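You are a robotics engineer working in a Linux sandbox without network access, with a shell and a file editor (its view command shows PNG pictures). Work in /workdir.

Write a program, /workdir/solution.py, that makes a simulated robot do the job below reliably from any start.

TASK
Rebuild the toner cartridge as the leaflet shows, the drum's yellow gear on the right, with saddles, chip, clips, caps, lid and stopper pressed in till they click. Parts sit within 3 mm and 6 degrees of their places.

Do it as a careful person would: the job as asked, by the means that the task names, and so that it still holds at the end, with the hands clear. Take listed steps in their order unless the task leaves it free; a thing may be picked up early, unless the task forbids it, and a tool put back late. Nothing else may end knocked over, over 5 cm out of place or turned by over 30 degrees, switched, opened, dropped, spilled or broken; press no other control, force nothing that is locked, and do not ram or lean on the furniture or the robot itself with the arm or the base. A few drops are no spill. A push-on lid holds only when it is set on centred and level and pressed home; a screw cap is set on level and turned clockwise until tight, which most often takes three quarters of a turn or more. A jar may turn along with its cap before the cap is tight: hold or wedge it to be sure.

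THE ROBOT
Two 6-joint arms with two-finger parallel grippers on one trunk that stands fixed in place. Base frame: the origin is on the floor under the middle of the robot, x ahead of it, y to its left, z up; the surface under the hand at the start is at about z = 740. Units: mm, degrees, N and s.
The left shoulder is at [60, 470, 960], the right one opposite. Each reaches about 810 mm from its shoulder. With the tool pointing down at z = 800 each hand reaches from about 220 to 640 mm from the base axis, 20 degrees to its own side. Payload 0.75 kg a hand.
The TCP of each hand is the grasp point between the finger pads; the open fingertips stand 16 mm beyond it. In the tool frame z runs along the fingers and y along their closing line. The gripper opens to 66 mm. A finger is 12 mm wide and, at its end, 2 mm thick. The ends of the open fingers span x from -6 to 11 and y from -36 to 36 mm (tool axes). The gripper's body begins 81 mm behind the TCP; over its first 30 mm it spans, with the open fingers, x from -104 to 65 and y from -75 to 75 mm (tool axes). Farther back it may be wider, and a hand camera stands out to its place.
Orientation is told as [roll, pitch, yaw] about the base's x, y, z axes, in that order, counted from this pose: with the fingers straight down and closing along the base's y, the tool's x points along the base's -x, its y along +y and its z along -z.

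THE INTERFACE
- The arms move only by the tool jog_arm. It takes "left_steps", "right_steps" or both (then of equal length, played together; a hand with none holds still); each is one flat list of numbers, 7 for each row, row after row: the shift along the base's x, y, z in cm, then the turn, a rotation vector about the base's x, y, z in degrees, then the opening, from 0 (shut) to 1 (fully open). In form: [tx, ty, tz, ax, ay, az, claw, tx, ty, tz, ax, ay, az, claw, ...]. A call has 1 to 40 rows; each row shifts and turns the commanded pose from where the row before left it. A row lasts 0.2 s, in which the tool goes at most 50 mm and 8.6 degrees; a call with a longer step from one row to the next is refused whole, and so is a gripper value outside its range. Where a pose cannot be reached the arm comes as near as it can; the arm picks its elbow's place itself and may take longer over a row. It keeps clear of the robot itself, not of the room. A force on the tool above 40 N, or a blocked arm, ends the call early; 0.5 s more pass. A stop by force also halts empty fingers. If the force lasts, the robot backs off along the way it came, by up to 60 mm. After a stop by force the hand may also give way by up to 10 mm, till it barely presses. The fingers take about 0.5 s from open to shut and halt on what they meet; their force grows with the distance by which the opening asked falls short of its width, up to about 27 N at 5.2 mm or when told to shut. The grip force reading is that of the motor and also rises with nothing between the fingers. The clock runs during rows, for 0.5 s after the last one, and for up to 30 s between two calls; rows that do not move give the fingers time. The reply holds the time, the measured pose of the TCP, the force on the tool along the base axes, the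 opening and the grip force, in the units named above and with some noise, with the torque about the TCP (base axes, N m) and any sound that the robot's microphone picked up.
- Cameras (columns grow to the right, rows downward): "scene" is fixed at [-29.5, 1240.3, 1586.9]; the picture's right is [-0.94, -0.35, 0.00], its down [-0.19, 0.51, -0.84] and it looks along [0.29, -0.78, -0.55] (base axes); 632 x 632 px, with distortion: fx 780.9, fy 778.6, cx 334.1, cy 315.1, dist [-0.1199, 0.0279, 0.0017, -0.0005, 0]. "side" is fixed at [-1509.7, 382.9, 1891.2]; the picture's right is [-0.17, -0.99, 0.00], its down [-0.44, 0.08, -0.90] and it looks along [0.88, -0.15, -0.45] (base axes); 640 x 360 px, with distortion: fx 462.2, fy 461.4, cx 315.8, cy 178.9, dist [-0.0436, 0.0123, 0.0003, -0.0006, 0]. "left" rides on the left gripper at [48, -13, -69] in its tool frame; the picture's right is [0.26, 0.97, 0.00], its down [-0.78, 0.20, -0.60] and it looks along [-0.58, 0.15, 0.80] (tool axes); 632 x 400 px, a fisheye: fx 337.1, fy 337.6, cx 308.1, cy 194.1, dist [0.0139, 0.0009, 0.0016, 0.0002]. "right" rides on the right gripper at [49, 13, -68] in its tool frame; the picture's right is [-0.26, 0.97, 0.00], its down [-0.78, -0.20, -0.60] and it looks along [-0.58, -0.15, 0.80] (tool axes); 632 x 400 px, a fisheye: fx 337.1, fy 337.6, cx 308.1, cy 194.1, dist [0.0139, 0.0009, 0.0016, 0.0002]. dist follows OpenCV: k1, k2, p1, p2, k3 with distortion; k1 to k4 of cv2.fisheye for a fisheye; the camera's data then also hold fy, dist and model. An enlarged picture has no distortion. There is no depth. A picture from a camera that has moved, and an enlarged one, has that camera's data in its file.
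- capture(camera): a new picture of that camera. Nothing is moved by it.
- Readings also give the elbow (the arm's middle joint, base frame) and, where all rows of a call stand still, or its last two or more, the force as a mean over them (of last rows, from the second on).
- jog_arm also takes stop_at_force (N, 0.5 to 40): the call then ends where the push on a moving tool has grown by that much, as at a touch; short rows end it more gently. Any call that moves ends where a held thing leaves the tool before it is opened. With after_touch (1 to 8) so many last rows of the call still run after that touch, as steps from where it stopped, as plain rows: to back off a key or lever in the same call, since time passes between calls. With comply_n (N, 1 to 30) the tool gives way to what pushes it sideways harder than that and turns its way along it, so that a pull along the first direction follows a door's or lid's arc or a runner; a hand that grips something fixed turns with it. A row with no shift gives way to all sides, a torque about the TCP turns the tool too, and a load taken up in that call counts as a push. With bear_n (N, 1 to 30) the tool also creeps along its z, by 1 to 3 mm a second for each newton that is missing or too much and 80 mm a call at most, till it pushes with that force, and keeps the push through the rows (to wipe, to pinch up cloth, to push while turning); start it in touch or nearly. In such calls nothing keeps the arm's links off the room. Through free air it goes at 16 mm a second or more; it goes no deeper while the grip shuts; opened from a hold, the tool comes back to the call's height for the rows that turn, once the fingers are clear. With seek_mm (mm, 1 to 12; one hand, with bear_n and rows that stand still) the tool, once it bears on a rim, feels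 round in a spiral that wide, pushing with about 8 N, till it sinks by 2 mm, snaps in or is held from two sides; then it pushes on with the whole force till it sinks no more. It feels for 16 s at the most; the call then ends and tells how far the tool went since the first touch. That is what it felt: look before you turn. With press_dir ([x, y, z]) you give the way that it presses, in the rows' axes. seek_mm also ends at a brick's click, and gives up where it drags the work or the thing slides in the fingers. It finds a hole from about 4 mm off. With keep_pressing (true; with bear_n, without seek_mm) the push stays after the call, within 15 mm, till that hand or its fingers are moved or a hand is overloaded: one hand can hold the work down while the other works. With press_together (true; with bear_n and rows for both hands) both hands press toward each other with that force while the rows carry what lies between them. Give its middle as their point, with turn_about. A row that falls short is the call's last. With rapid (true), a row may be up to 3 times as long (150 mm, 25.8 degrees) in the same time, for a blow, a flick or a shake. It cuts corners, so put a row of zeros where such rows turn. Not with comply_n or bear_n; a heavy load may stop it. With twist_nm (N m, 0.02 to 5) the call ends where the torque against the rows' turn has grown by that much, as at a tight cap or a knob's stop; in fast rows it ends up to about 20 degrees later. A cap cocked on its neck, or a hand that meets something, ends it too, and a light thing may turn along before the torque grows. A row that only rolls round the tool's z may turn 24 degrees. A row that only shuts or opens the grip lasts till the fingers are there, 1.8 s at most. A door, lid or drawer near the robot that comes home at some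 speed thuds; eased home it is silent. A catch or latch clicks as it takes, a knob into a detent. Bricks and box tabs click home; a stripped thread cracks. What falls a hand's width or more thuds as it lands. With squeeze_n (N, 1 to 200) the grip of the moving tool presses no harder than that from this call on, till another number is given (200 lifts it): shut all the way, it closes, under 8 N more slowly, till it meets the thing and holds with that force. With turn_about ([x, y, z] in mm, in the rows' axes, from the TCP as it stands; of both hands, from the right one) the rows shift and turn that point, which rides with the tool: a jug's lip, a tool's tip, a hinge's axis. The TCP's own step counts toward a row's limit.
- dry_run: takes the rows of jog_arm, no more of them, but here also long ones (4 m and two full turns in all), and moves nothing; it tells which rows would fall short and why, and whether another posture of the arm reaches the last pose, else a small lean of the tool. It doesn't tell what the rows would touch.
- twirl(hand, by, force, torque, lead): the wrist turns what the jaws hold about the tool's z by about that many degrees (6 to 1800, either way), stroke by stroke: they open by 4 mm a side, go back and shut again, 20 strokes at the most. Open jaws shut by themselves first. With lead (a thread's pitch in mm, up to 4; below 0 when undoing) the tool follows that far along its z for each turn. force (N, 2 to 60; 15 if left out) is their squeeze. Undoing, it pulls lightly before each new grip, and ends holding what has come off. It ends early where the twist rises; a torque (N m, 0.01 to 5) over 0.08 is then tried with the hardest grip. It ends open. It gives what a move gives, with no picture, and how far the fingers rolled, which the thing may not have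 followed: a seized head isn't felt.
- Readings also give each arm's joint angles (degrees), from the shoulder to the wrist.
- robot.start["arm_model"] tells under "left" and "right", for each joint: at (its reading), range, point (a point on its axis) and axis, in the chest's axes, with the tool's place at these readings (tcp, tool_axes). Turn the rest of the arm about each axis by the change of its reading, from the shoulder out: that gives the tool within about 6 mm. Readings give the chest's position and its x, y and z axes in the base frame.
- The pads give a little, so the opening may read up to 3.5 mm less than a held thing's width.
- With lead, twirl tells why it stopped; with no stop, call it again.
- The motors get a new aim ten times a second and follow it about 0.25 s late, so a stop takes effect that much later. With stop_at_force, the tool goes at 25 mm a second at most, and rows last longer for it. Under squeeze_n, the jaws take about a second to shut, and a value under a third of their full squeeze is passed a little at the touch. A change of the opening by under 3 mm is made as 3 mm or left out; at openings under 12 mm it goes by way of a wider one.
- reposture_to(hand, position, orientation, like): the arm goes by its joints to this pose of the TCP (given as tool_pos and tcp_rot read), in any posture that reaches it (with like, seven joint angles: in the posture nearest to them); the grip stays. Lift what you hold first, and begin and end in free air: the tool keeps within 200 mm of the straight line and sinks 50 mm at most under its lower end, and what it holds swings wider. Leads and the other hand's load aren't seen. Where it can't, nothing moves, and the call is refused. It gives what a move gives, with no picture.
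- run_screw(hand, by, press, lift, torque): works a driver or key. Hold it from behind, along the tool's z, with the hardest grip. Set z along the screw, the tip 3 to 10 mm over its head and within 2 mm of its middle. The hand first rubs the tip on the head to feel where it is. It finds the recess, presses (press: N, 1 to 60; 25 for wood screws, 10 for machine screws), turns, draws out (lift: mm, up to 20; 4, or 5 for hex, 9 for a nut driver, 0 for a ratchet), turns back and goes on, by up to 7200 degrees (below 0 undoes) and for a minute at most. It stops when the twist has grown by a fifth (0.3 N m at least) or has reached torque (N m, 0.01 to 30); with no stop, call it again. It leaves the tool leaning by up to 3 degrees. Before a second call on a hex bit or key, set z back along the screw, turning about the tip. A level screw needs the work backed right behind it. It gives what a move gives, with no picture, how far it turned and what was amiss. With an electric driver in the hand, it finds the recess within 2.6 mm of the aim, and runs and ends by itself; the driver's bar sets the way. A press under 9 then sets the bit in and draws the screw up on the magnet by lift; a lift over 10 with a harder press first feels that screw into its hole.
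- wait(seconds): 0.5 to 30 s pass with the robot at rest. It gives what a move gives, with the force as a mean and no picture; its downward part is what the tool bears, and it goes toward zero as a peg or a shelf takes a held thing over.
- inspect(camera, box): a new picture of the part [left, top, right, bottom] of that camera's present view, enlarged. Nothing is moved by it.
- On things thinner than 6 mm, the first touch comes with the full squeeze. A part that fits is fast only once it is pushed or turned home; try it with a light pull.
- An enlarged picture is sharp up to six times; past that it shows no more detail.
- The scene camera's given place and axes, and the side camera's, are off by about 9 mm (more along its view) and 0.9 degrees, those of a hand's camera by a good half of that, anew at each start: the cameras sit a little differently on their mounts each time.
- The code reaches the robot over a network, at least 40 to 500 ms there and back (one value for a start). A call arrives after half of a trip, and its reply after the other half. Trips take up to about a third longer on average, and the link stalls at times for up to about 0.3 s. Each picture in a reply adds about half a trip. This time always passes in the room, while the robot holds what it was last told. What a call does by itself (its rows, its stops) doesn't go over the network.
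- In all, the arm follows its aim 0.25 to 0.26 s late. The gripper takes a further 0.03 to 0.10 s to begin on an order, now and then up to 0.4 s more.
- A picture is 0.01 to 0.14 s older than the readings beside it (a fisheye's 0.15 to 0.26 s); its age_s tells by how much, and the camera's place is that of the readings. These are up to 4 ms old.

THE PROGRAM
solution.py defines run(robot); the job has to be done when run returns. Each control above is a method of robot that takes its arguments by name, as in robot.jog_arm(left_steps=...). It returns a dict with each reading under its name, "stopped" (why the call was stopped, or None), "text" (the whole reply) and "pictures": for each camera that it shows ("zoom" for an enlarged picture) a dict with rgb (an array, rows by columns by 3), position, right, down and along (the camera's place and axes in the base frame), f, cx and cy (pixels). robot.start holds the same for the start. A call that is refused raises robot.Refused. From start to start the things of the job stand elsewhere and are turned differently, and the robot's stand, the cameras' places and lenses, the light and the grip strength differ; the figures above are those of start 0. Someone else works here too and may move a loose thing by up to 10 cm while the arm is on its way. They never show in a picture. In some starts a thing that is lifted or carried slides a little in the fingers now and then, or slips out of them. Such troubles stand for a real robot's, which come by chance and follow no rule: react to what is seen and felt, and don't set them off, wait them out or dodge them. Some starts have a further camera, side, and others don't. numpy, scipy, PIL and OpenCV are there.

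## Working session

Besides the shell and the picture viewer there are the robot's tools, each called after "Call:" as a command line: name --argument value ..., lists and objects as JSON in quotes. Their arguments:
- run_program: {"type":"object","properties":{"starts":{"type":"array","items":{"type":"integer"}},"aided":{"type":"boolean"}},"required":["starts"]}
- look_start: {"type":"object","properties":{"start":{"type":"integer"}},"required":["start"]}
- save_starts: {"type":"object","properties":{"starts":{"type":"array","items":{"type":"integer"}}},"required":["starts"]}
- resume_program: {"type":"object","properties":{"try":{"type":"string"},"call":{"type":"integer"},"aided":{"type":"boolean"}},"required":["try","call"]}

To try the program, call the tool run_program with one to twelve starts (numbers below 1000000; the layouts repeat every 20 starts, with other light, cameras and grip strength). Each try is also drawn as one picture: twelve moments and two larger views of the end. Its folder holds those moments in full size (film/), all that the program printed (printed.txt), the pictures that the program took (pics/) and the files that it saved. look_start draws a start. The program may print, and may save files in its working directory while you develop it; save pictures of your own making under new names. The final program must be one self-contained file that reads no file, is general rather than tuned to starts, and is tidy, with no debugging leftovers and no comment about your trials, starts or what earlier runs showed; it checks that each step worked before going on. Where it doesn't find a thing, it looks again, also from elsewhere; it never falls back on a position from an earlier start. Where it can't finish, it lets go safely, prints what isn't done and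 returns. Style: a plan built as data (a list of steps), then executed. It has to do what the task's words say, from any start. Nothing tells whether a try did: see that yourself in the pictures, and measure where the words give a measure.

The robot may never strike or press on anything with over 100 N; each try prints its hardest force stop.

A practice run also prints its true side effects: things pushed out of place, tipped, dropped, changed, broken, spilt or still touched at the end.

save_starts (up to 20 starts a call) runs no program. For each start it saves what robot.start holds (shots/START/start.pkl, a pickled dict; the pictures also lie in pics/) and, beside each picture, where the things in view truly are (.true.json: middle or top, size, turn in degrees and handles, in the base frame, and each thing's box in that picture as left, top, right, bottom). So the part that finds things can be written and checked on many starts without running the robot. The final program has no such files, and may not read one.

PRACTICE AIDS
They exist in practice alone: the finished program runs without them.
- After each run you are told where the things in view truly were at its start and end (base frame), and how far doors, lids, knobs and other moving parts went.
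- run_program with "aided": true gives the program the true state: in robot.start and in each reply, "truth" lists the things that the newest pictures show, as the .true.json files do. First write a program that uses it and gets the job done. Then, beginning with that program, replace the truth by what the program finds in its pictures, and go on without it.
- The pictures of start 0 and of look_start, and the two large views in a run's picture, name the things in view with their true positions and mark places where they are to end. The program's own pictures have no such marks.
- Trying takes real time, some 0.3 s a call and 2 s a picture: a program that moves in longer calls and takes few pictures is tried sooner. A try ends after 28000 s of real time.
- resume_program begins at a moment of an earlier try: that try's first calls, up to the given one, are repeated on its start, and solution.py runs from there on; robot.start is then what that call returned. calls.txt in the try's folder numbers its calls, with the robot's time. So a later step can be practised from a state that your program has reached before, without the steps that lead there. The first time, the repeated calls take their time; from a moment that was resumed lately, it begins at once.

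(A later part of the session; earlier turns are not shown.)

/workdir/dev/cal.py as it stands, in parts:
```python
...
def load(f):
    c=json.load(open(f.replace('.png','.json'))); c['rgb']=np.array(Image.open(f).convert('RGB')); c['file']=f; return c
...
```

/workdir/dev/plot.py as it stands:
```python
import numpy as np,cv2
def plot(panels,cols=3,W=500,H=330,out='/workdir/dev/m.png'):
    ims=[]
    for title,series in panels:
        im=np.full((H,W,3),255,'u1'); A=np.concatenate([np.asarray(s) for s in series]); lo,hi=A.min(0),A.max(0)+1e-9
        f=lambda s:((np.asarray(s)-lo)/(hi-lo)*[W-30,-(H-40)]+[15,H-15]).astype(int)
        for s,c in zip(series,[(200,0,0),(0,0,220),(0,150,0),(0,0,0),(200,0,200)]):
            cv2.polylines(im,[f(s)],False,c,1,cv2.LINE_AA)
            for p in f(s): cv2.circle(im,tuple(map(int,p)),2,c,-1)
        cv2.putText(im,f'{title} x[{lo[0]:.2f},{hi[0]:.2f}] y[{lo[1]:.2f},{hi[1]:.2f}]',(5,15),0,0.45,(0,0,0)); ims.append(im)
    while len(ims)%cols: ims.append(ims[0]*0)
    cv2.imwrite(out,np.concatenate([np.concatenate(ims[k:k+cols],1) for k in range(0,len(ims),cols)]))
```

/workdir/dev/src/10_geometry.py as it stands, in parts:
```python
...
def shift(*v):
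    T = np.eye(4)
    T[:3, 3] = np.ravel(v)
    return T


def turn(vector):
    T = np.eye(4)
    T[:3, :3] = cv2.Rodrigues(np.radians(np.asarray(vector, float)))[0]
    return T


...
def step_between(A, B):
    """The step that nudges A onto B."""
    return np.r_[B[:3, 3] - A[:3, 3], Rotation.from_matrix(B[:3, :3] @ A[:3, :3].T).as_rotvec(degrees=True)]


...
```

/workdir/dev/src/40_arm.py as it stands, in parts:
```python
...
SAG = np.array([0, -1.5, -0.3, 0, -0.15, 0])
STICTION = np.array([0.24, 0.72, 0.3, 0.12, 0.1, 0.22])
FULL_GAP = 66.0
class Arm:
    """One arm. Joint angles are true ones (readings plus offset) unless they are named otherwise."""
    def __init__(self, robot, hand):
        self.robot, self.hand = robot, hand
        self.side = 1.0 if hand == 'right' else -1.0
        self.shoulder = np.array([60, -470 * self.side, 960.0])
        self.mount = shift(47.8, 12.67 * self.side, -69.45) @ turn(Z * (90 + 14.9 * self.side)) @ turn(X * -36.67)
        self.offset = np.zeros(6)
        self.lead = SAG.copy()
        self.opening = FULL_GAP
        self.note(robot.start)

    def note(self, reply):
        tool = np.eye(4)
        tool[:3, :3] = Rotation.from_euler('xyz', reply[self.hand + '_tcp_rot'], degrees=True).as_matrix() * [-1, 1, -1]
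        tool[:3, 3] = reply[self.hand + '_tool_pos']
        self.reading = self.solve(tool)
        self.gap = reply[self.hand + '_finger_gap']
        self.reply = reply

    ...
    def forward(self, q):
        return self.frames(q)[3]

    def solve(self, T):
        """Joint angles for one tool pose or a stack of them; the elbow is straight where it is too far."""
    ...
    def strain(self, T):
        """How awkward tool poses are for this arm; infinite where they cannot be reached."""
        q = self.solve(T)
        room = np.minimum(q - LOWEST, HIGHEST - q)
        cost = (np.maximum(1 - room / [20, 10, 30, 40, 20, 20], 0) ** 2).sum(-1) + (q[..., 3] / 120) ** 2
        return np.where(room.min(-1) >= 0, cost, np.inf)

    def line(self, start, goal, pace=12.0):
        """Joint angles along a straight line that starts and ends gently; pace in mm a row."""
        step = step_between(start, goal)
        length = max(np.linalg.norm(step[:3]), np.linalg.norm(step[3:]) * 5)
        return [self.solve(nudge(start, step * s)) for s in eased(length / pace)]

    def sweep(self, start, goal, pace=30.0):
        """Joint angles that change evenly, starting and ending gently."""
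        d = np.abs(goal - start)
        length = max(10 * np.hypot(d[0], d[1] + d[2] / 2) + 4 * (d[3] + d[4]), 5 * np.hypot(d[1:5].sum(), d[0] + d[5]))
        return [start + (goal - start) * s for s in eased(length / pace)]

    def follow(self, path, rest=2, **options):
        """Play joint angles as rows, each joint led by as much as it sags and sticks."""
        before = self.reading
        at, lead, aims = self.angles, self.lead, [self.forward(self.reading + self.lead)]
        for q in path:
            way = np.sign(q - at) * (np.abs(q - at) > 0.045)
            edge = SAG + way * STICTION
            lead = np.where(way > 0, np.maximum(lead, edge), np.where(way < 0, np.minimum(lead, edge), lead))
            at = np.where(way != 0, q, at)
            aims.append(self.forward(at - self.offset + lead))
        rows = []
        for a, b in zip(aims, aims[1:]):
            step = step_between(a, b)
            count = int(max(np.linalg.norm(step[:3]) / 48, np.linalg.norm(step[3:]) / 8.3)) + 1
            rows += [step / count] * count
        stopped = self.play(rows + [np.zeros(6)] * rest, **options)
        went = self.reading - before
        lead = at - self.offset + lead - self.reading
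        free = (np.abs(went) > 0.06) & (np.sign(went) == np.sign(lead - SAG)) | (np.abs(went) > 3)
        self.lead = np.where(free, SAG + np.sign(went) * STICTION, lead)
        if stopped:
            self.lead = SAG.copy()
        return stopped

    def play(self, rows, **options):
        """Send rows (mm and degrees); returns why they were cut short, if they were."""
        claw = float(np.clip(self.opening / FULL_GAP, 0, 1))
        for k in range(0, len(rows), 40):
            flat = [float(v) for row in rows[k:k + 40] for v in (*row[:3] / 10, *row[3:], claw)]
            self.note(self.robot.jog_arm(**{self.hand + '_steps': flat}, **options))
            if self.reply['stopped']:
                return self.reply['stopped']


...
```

Call:
run_program --starts '[16]' --aided true

```text
start 16: the program ran to its end; ended at 229 s after 139 calls; force stops 0; side effects: none; picture: runs/015_start16/film.png
truly, at the start (base frame, mm): cartridge shell middle [452.0, 20.0, 763.0], turned -91.0 degrees; charge roller middle [311.0, 276.0, 762.0], turned -71.0 degrees; toner auger middle [360.0, 292.0, 763.0], turned -71.0 degrees; developer roller middle [409.0, 309.0, 763.0], turned -71.0 degrees; imaging drum middle [459.0, 326.0, 768.0], turned -71.0 degrees; drum wiper middle [341.0, -397.0, 746.0], turned 29.0 degrees; drum cover middle [503.0, -320.0, 745.0], turned -90.0 degrees; white roller saddle middle [307.0, 114.0, 746.0], turned 85.0 degrees; wiper clip middle [423.0, -208.0, 746.0], turned 97.0 degrees; bearing cap middle [318.0, -42.0, 746.0], turned 168.0 degrees; blue roller saddle middle [332.0, 46.0, 746.0], turned -117.0 degrees; wiper clip middle [345.0, -162.0, 746.0], turned 109.0 degrees; bearing cap middle [258.0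, -93.0, 750.0], turned -28.0 degrees; counter chip middle [262.0, -16.0, 744.0], turned 178.0 degrees; hopper lid middle [574.0, -284.0, 750.0], turned 87.0 degrees; hopper stopper middle [335.0, -242.0, 750.0], turned -112.0 degrees
truly, at the end (base frame, mm): cartridge shell middle [452.0, 20.0, 763.0], turned -91.0 degrees; charge roller middle [311.0, 276.0, 762.0], turned -71.0 degrees; toner auger middle [360.0, 292.0, 763.0], turned -71.0 degrees; developer roller middle [409.0, 309.0, 763.0], turned -71.0 degrees; imaging drum middle [459.0, 326.0, 768.0], turned -71.0 degrees; drum wiper middle [341.0, -397.0, 746.0], turned 29.0 degrees; drum cover middle [503.0, -320.0, 745.0], turned -90.0 degrees; white roller saddle middle [307.0, 114.0, 746.0], turned 85.0 degrees; wiper clip middle [423.0, -208.0, 746.0], turned 97.0 degrees; bearing cap middle [318.0, -42.0, 746.0], turned 168.0 degrees; blue roller saddle middle [332.0, 46.0, 746.0], turned -117.0 degrees; wiper clip middle [345.0, -162.0, 746.0], turned 109.0 degrees; bearing cap middle [258.0, -93.0, 750.0], turned -28.0 degrees; counter chip middle [262.0, -16.0, 744.0], turned 178.0 degrees; hopper lid middle [574.0, -284.0, 750.0], turned 87.0 degrees; hopper stopper middle [335.0, -242.0, 750.0], turned -112.0 degrees
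```

```bash
cd /workdir; python3 - <<'EOF'
exec(open('/workdir/dev/plot.py').read()); import pickle,glob
D=pickle.load(open(glob.glob('/workdir/runs/015*/data.pkl')[0],'rb')); print([(n,len(d)) for n,d in D]); d=np.concatenate([d for n,d in D])
plot([(n,[np.c_[np.arange(len(d)),d[:,j]]]) for j,n in enumerate('x y z rx ry rz q1 q2 q3 q4 q5 q6'.split())],H=270,W=600)
EOF
```

```text
[('zero1', 8), ('zero4', 8), ('down.5', 20), ('up.5', 30), ('x.3', 25), ('-x.3 slow', 30), ('down2', 15)]
```

View /workdir/dev/m.png

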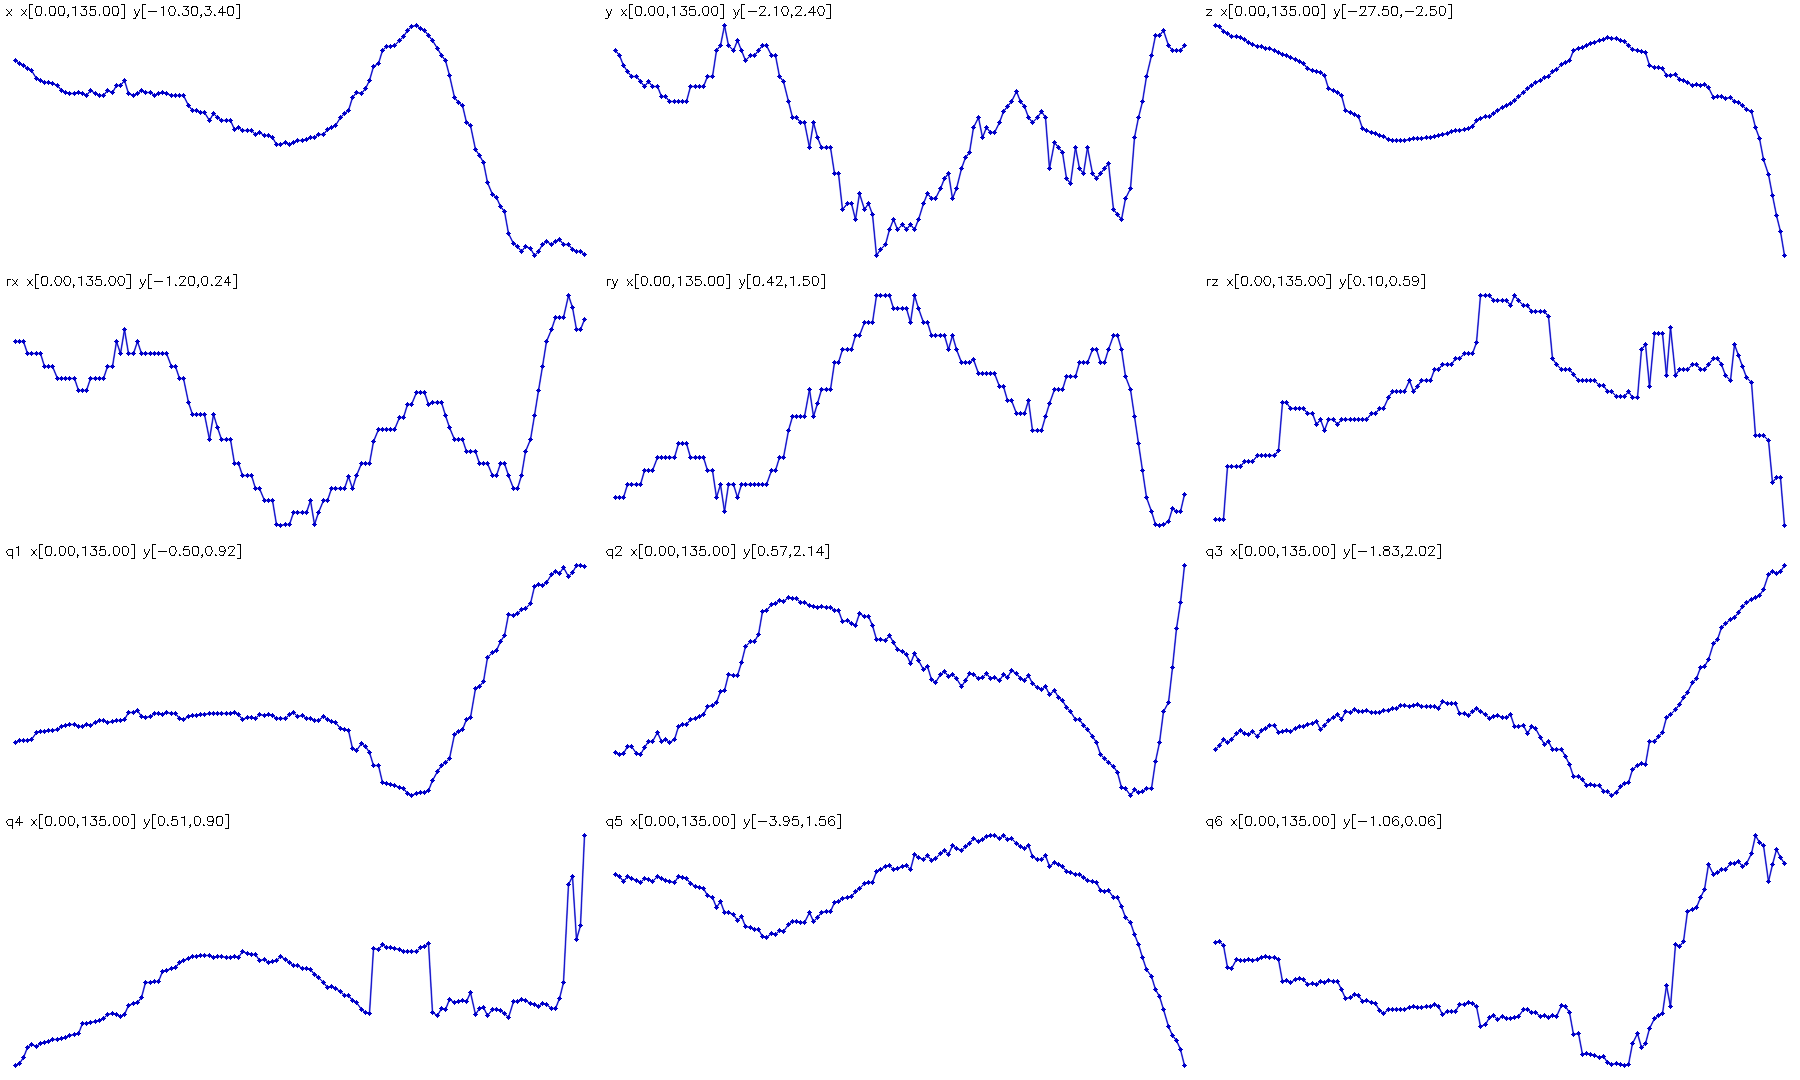

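```bash
cd /workdir; python3 - <<'EOF'
s=open('dev/src/40_arm.py').read()
a=s.index("    def follow("); b=s.index("    def play(")
s=s[:a]+'''    def follow(self, path, **options):
        """Play joint angles as rows. Each joint is led by as much as it sticks, and let go of at the end."""
        at, way, aims = self.angles, np.zeros(6), [self.angles]
        for q in path:
            moving = np.abs(q - at) > 0.03
            at, way = np.where(moving, q, at), np.where(moving, np.sign(q - at), way)
            aims.append(at + way * STICTION)
        poses = [self.forward(q - self.offset + SAG) for q in aims + [aims[-1]] * 3 + [at]]
        rows = []
        for a, b in zip(poses, poses[1:]):
            step = step_between(a, b)
            count = int(max(np.linalg.norm(step[:3]) / 48, np.linalg.norm(step[3:]) / 8.3)) + 1
            rows += [step / count] * count
        return self.play(rows, **options)

'''+s[b:]
s=s.replace("        self.lead = SAG.copy()\n","").replace("[0.24, 0.72, 0.3, 0.12, 0.1, 0.22]","[0.22, 0.66, 0.26, 0.08, 0.05, 0.2]")
open('dev/src/40_arm.py','w').write(s)
EOF
cat > dev/t3.py <<'EOF'
import pickle
def run(robot):
    np.set_printoptions(precision=2,suppress=True,linewidth=170)
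    rng=np.random.default_rng(1); down=turn(Y*180); data=[]
    l=Arm(robot,'left'); l.follow(l.sweep(l.angles,l.solve(shift(280,470,980)@down)))
    a=Arm(robot,'right')
    for k in range(14):
        while True:
            T=shift(rng.uniform(260,400),rng.uniform(-200,50),rng.uniform(840,860))@turn(np.r_[rng.uniform(-25,25,2),0])@turn(Z*rng.uniform(-120,120))@down
            if a.strain(T)<1.5: break
        up=shift(0,0,40)@T; rec=[]
        a.follow(a.sweep(a.angles,a.solve(up))+a.line(up,T))
        for i in range(5):
            rec.append(np.r_[step_between(T,a.tool),a.angles-a.solve(T)])
            if i<4: a.follow(a.sweep(a.angles,a.solve(T),pace=2))
        G=a.tool; a.note(robot.wait(seconds=8)); rec.append(np.r_[step_between(G,a.tool),a.angles-a.solve(G)])
        G=shift(0,0,-6)@a.tool; a.follow(a.line(a.tool,G,pace=2)); rec.append(np.r_[step_between(G,a.tool),a.angles-a.solve(G)])
        G=shift(0,0,-6)@a.tool; a.follow(a.line(a.tool,G,pace=2)); rec.append(np.r_[step_between(G,a.tool),a.angles-a.solve(G)])
        data.append(rec)
    d=np.array(data); pickle.dump(d,open('data.pkl','wb'))
    print(np.sqrt((d**2).mean(0))); print(d.mean(0)[[0,5,6,7]])
EOF
cat dev/src/10_geometry.py dev/src/40_arm.py dev/t3.py > solution.py
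```

```text
(no output)
```

Call:
run_program --starts '[16]' --aided true

```text
start 16: the program ran to its end; ended at 514 s after 123 calls; force stops 0; side effects: none; picture: runs/016_start16/film.png
truly, at the start (base frame, mm): cartridge shell middle [452.0, 20.0, 763.0], turned -91.0 degrees; charge roller middle [311.0, 276.0, 762.0], turned -71.0 degrees; toner auger middle [360.0, 292.0, 763.0], turned -71.0 degrees; developer roller middle [409.0, 309.0, 763.0], turned -71.0 degrees; imaging drum middle [459.0, 326.0, 768.0], turned -71.0 degrees; drum wiper middle [341.0, -397.0, 746.0], turned 29.0 degrees; drum cover middle [503.0, -320.0, 745.0], turned -90.0 degrees; white roller saddle middle [307.0, 114.0, 746.0], turned 85.0 degrees; wiper clip middle [423.0, -208.0, 746.0], turned 97.0 degrees; bearing cap middle [318.0, -42.0, 746.0], turned 168.0 degrees; blue roller saddle middle [332.0, 46.0, 746.0], turned -117.0 degrees; wiper clip middle [345.0, -162.0, 746.0], turned 109.0 degrees; bearing cap middle [258.0, -93.0, 750.0], turned -28.0 degrees; counter chip middle [262.0, -16.0, 744.0], turned 178.0 degrees; hopper lid middle [574.0, -284.0, 750.0], turned 87.0 degrees; hopper stopper middle [335.0, -242.0, 750.0], turned -112.0 degrees
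truly, at the end (base frame, mm): cartridge shell middle [452.0, 20.0, 763.0], turned -91.0 degrees; charge roller middle [311.0, 276.0, 762.0], turned -71.0 degrees; toner auger middle [360.0, 292.0, 763.0], turned -71.0 degrees; developer roller middle [409.0, 309.0, 763.0], turned -71.0 degrees; imaging drum middle [459.0, 326.0, 768.0], turned -71.0 degrees; drum wiper middle [341.0, -397.0, 746.0], turned 29.0 degrees; drum cover middle [503.0, -320.0, 745.0], turned -90.0 degrees; white roller saddle middle [307.0, 114.0, 746.0], turned 85.0 degrees; wiper clip middle [423.0, -208.0, 746.0], turned 97.0 degrees; bearing cap middle [318.0, -42.0, 746.0], turned 168.0 degrees; blue roller saddle middle [332.0, 46.0, 746.0], turned -117.0 degrees; wiper clip middle [345.0, -162.0, 746.0], turned 109.0 degrees; bearing cap middle [258.0, -93.0, 750.0], turned -28.0 degrees; counter chip middle [262.0, -16.0, 744.0], turned 178.0 degrees; hopper lid middle [574.0, -284.0, 750.0], turned 87.0 degrees; hopper stopper middle [335.0, -242.0, 750.0], turned -112.0 degrees
[[1.49 0.86 1.39 0.37 0.39 0.19 0.13 0.31 0.42 0.31 0.49 0.31]
 [0.85 0.87 1.47 0.21 0.2  0.14 0.07 0.17 0.21 0.19 0.31 0.19]
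 [0.88 1.18 0.96 0.33 0.2  0.14 0.07 0.12 0.16 0.28 0.26 0.23]
 [0.49 0.99 1.26 0.18 0.19 0.21 0.08 0.13 0.22 0.17 0.22 0.27]
 [0.7  0.71 1.39 0.17 0.24 0.1  0.06 0.16 0.14 0.21 0.25 0.19]
 [0.46 0.45 0.52 0.12 0.12 0.06 0.03 0.04 0.1  0.09 0.11 0.08]
 [0.67 0.73 1.03 0.16 0.22 0.17 0.03 0.15 0.18 0.15 0.26 0.21]
 [0.62 1.06 0.99 0.21 0.15 0.1  0.02 0.17 0.27 0.12 0.28 0.13]]
[[ 0.09  0.46 -0.1   0.2  -0.07 -0.05 -0.   -0.07  0.07  0.13 -0.2  -0.04]
 [ 0.28  0.31  0.36  0.07 -0.08  0.01  0.01 -0.03 -0.04 -0.04 -0.04  0.02]
 [ 0.31  0.51  0.12  0.07 -0.05  0.07  0.    0.05 -0.09  0.   -0.06 -0.06]
 [-0.21 -0.59  0.51 -0.11  0.05  0.   -0.   -0.07  0.02 -0.02  0.17 -0.02]]
```

```bash
cd /workdir; cat > dev/t4.py <<'EOF'
import pickle
def run(robot):
    down=turn(Y*180); data=[]
    l=Arm(robot,'left'); l.follow(l.sweep(l.angles,l.solve(shift(280,470,980)@down)))
    a=Arm(robot,'right'); T=shift(340,-30,860)@turn(X*10)@turn(Z*-40)@down
    a.follow(a.sweep(a.angles,a.solve(shift(0,0,60)@T))+a.line(shift(0,0,60)@T,T)); cmd=a.reading+SAG; q0=a.reading.copy(); c0=cmd.copy()
    def to(q,rest=2,n=1):
        nonlocal cmd
        A=[a.forward(cmd+(q-cmd)*k/n) for k in range(n+1)]
        s=a.play([step_between(u,v) for u,v in zip(A,A[1:])]+[np.zeros(6)]*rest); cmd=q
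        data.append(np.r_[cmd-c0,a.reading-q0])
    e=np.eye(6)
    for k in range(16): to(cmd+0.1*e[4])
    for k in range(16): to(cmd-0.1*e[4],n=4)
    for k in range(16): to(cmd+0.1*e[3])
    for k in range(16): to(cmd+0.15*e[2])
    for k in range(16): to(cmd+(1.2*(-1)**k)*e[1])
    for k in range(16): to(cmd+(1.2*(-1)**k)*e[1],n=6)
    pickle.dump(data,open('data.pkl','wb'))
EOF
cat dev/src/10_geometry.py dev/src/40_arm.py dev/t4.py > solution.py
```

```text
(no output)
```

Call:
run_program --starts '[16]' --aided true

```text
start 16: the program ran to its end; ended at 184 s after 99 calls; force stops 0; side effects: none; picture: runs/017_start16/film.png
truly, at the start (base frame, mm): cartridge shell middle [452.0, 20.0, 763.0], turned -91.0 degrees; charge roller middle [311.0, 276.0, 762.0], turned -71.0 degrees; toner auger middle [360.0, 292.0, 763.0], turned -71.0 degrees; developer roller middle [409.0, 309.0, 763.0], turned -71.0 degrees; imaging drum middle [459.0, 326.0, 768.0], turned -71.0 degrees; drum wiper middle [341.0, -397.0, 746.0], turned 29.0 degrees; drum cover middle [503.0, -320.0, 745.0], turned -90.0 degrees; white roller saddle middle [307.0, 114.0, 746.0], turned 85.0 degrees; wiper clip middle [423.0, -208.0, 746.0], turned 97.0 degrees; bearing cap middle [318.0, -42.0, 746.0], turned 168.0 degrees; blue roller saddle middle [332.0, 46.0, 746.0], turned -117.0 degrees; wiper clip middle [345.0, -162.0, 746.0], turned 109.0 degrees; bearing cap middle [258.0, -93.0, 750.0], turned -28.0 degrees; counter chip middle [262.0, -16.0, 744.0], turned 178.0 degrees; hopper lid middle [574.0, -284.0, 750.0], turned 87.0 degrees; hopper stopper middle [335.0, -242.0, 750.0], turned -112.0 degrees
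truly, at the end (base frame, mm): cartridge shell middle [452.0, 20.0, 763.0], turned -91.0 degrees; charge roller middle [311.0, 276.0, 762.0], turned -71.0 degrees; toner auger middle [360.0, 292.0, 763.0], turned -71.0 degrees; developer roller middle [409.0, 309.0, 763.0], turned -71.0 degrees; imaging drum middle [459.0, 326.0, 768.0], turned -71.0 degrees; drum wiper middle [341.0, -397.0, 746.0], turned 29.0 degrees; drum cover middle [503.0, -320.0, 745.0], turned -90.0 degrees; white roller saddle middle [307.0, 114.0, 746.0], turned 85.0 degrees; wiper clip middle [423.0, -208.0, 746.0], turned 97.0 degrees; bearing cap middle [318.0, -42.0, 746.0], turned 168.0 degrees; blue roller saddle middle [332.0, 46.0, 746.0], turned -117.0 degrees; wiper clip middle [345.0, -162.0, 746.0], turned 109.0 degrees; bearing cap middle [258.0, -93.0, 750.0], turned -28.0 degrees; counter chip middle [262.0, -16.0, 744.0], turned 178.0 degrees; hopper lid middle [574.0, -284.0, 750.0], turned 87.0 degrees; hopper stopper middle [335.0, -242.0, 750.0], turned -112.0 degrees
```

```bash
cd /workdir; python3 - <<'EOF'
exec(open('/workdir/dev/plot.py').read()); import pickle,glob
d=np.array(pickle.load(open(glob.glob('/workdir/runs/017*/data.pkl')[0],'rb')))
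plot([(f'q{j+1}',[np.c_[np.arange(len(d)),d[:,j]],np.c_[np.arange(len(d)),d[:,6+j]]]) for j in range(6)],H=330,W=600)
EOF
```

```text
(no output)
```

View /workdir/dev/m.png

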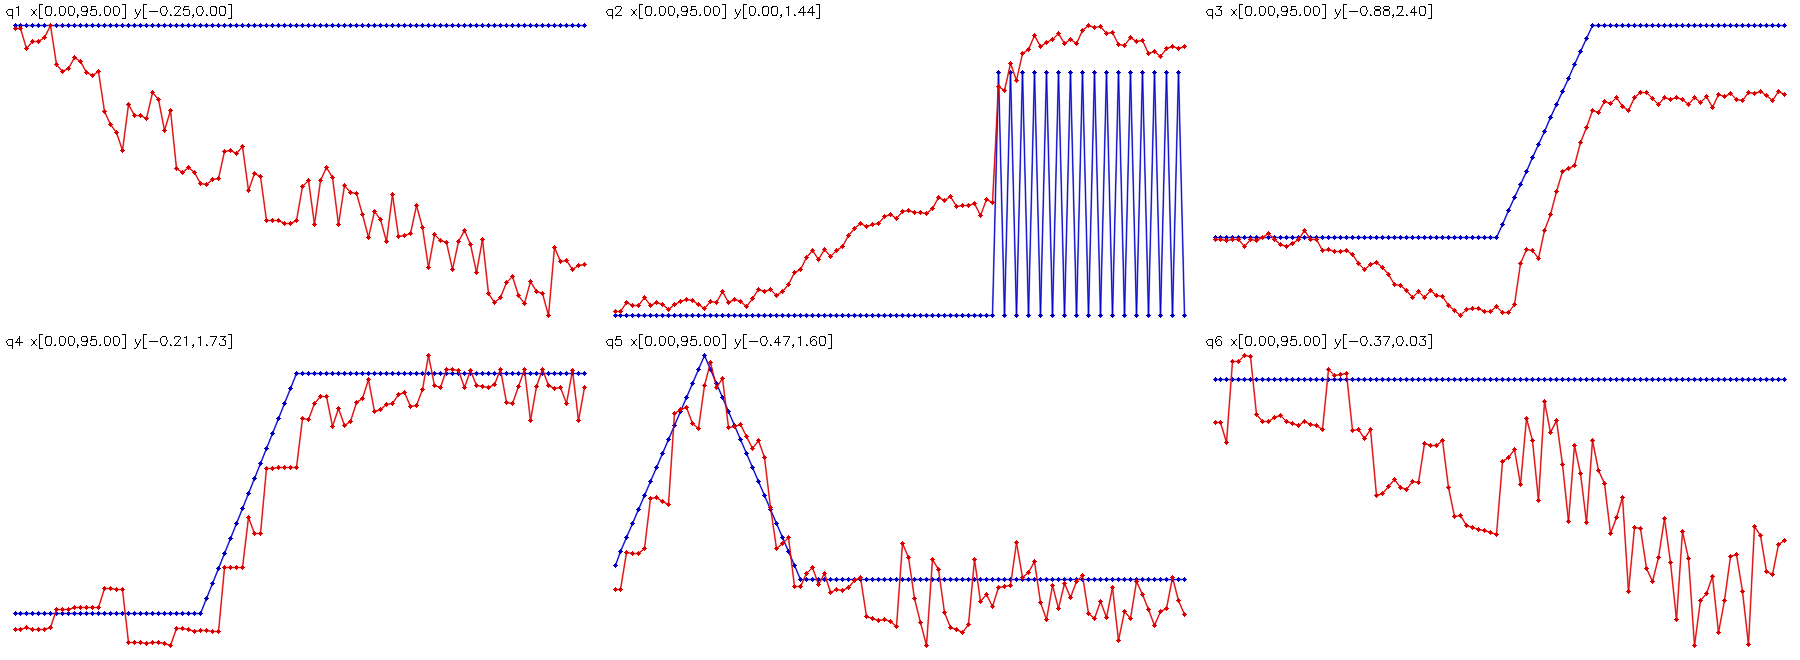

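```bash
cd /workdir; ls; ls dev dev/src runs; cat dev/src/10_geometry.py dev/src/40_arm.py
```

```text
dev
pics
runs
shots
solution.py
start0
dev:
ba.pkl
ba.py
base.py
cal.py
ffing.py
ffing0.py
ffing2.py
fhand.py
fing.pkl
fkin.py
fkin2.py
fkin3.py
fkin4.py
fshell.py
geo.py
kin.py
kin_012_start16.pkl
kin_012_start3.pkl
kin_012_start5.pkl
m.png
m1.png
mont.py
mount.pkl
photo.py
plot.py
sheet.py
shell.pkl
src
t1.py
t2.py
t3.py
t4.py
true16.py
zm.py

dev/src:
10_geometry.py
40_arm.py

runs:
002_start1
003_start0
004_start0
005_start0
006_start0
007_start16
008_start16
009_start16
010_start16
011_start16
011_start3
011_start5
012_start16
012_start3
012_start5
013_start16
014_start16
015_start16
016_start16
017_start16
import cv2
import numpy as np
from scipy.optimize import least_squares
from scipy.spatial.transform import Rotation

TABLE = 740.0
X, Y, Z = np.eye(3)


class Trouble(Exception):
    """A step did not work out; it may be tried again."""


# ---------------------------------------------------------------- poses (4 x 4, mm and degrees)

def unit(v):
    return v / np.maximum(np.linalg.norm(v, axis=-1, keepdims=True), 1e-12)


def shift(*v):
    T = np.eye(4)
    T[:3, 3] = np.ravel(v)
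    return T


def turn(vector):
    T = np.eye(4)
    T[:3, :3] = cv2.Rodrigues(np.radians(np.asarray(vector, float)))[0]
    return T


def inv(T):
    return np.linalg.inv(T)


def apply(T, points):
    return np.asarray(points, float) @ T[:3, :3].T + T[:3, 3]


def nudge(T, step):
    """T shifted by step[:3] and turned about its own origin by step[3:], along the outer axes."""
    moved = turn(step[3:]) @ T
    moved[:3, 3] = T[:3, 3] + step[:3]
    return moved


def step_between(A, B):
    """The step that nudges A onto B."""
    return np.r_[B[:3, 3] - A[:3, 3], Rotation.from_matrix(B[:3, :3] @ A[:3, :3].T).as_rotvec(degrees=True)]


def heading(v):
    return np.degrees(np.arctan2(v[1], v[0]))


# ---------------------------------------------------------------- the arms

UPPER_ARM, FOREARM, HAND = np.hypot(300, 60), 300.0, 199.75
CRANK = np.degrees(np.arctan2(60, 300))
LOWEST = np.array([-120, -95, 30, -150, 15, -165])
HIGHEST = np.array([120, 66, 170, 150, 118, 165])
SAG = np.array([0, -1.5, -0.3, 0, -0.15, 0])
STICTION = np.array([0.22, 0.66, 0.26, 0.08, 0.05, 0.2])
FULL_GAP = 66.0


class Arm:
    """One arm. Joint angles are true ones (readings plus offset) unless they are named otherwise."""

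    def __init__(self, robot, hand):
        self.robot, self.hand = robot, hand
        self.side = 1.0 if hand == 'right' else -1.0
        self.shoulder = np.array([60, -470 * self.side, 960.0])
        self.mount = shift(47.8, 12.67 * self.side, -69.45) @ turn(Z * (90 + 14.9 * self.side)) @ turn(X * -36.67)
        self.offset = np.zeros(6)
        self.opening = FULL_GAP
        self.note(robot.start)

    def note(self, reply):
        tool = np.eye(4)
        tool[:3, :3] = Rotation.from_euler('xyz', reply[self.hand + '_tcp_rot'], degrees=True).as_matrix() * [-1, 1, -1]
        tool[:3, 3] = reply[self.hand + '_tool_pos']
        self.reading = self.solve(tool)
        self.gap = reply[self.hand + '_finger_gap']
        self.reply = reply

    @property
    def angles(self):
        return self.reading + self.offset

    @property
    def tool(self):
        return self.forward(self.angles)

    def frames(self, q):
        """The poses of the upper arm at the shoulder, the forearm at the elbow, the wrist and the tool."""
        upper = shift(self.shoulder) @ turn(Z * self.side * q[0]) @ turn(Y * (q[1] + CRANK))
        fore = upper @ shift(0, 0, UPPER_ARM) @ turn(Y * (q[2] - CRANK - 90))
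        wrist = fore @ shift(FOREARM, 0, 0) @ turn(X * self.side * q[3]) @ turn(Y * q[4]) @ turn(X * self.side * q[5])
        return upper, fore, wrist, wrist @ shift(HAND, 0, 0) @ turn(Y * 90)

    def forward(self, q):
        return self.frames(q)[3]

    def solve(self, T):
        """Joint angles for one tool pose or a stack of them; the elbow is straight where it is too far."""
        x, z = T[..., :3, 0], T[..., :3, 2]
        w = T[..., :3, 3] - HAND * z - self.shoulder
        d = np.minimum(np.linalg.norm(w, axis=-1), UPPER_ARM + FOREARM - 1e-6)
        swing = np.arctan2(w[..., 1], w[..., 0])
        inner = np.arccos(np.clip((UPPER_ARM ** 2 + d * d - FOREARM ** 2) / (2 * UPPER_ARM * d), -1, 1))
        lift = np.arctan2(np.hypot(w[..., 0], w[..., 1]), w[..., 2]) - inner
        bend = np.arccos(np.clip((d * d - UPPER_ARM ** 2 - FOREARM ** 2) / (2 * UPPER_ARM * FOREARM), -1, 1))
        fore = np.stack([np.sin(lift + bend) * np.cos(swing), np.sin(lift + bend) * np.sin(swing),
                         np.cos(lift + bend)], -1)
        across = np.stack([-np.sin(swing), np.cos(swing), 0 * swing], -1)
        roll = np.arctan2((z * across).sum(-1), -(z * np.cross(fore, across)).sum(-1))
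        pitch = np.arccos(np.clip((z * fore).sum(-1), -1, 1))
        spin = np.arctan2((fore * np.cross(z, x)).sum(-1), -(fore * x).sum(-1))
        q = np.degrees(np.stack([swing, lift, bend, roll, pitch, spin], -1))
        return q * [self.side, 1, 1, self.side, 1, self.side] + [0, -CRANK, CRANK, 0, 0, 0]

    def strain(self, T):
        """How awkward tool poses are for this arm; infinite where they cannot be reached."""
        q = self.solve(T)
        room = np.minimum(q - LOWEST, HIGHEST - q)
        cost = (np.maximum(1 - room / [20, 10, 30, 40, 20, 20], 0) ** 2).sum(-1) + (q[..., 3] / 120) ** 2
        return np.where(room.min(-1) >= 0, cost, np.inf)

    def line(self, start, goal, pace=12.0):
        """Joint angles along a straight line that starts and ends gently; pace in mm a row."""
        step = step_between(start, goal)
        length = max(np.linalg.norm(step[:3]), np.linalg.norm(step[3:]) * 5)
        return [self.solve(nudge(start, step * s)) for s in eased(length / pace)]

    def sweep(self, start, goal, pace=30.0):
        """Joint angles that change evenly, starting and ending gently."""
        d = np.abs(goal - start)
        length = max(10 * np.hypot(d[0], d[1] + d[2] / 2) + 4 * (d[3] + d[4]), 5 * np.hypot(d[1:5].sum(), d[0] + d[5]))
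        return [start + (goal - start) * s for s in eased(length / pace)]

    def follow(self, path, **options):
        """Play joint angles as rows. Each joint is led by as much as it sticks, and let go of at the end."""
        at, way, aims = self.angles, np.zeros(6), [self.angles]
        for q in path:
            moving = np.abs(q - at) > 0.03
            at, way = np.where(moving, q, at), np.where(moving, np.sign(q - at), way)
            aims.append(at + way * STICTION)
        poses = [self.forward(q - self.offset + SAG) for q in aims + [aims[-1]] * 3 + [at]]
        rows = []
        for a, b in zip(poses, poses[1:]):
            step = step_between(a, b)
            count = int(max(np.linalg.norm(step[:3]) / 48, np.linalg.norm(step[3:]) / 8.3)) + 1
            rows += [step / count] * count
        return self.play(rows, **options)

    def play(self, rows, **options):
        """Send rows (mm and degrees); returns why they were cut short, if they were."""
        claw = float(np.clip(self.opening / FULL_GAP, 0, 1))
        for k in range(0, len(rows), 40):
            flat = [float(v) for row in rows[k:k + 40] for v in (*row[:3] / 10, *row[3:], claw)]
            self.note(self.robot.jog_arm(**{self.hand + '_steps': flat}, **options))
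            if self.reply['stopped']:
                return self.reply['stopped']


def eased(rows):
    count = int(rows * 1.5) + 2
    return (1 - np.cos(np.pi * np.arange(1, count + 1) / count)) / 2
```

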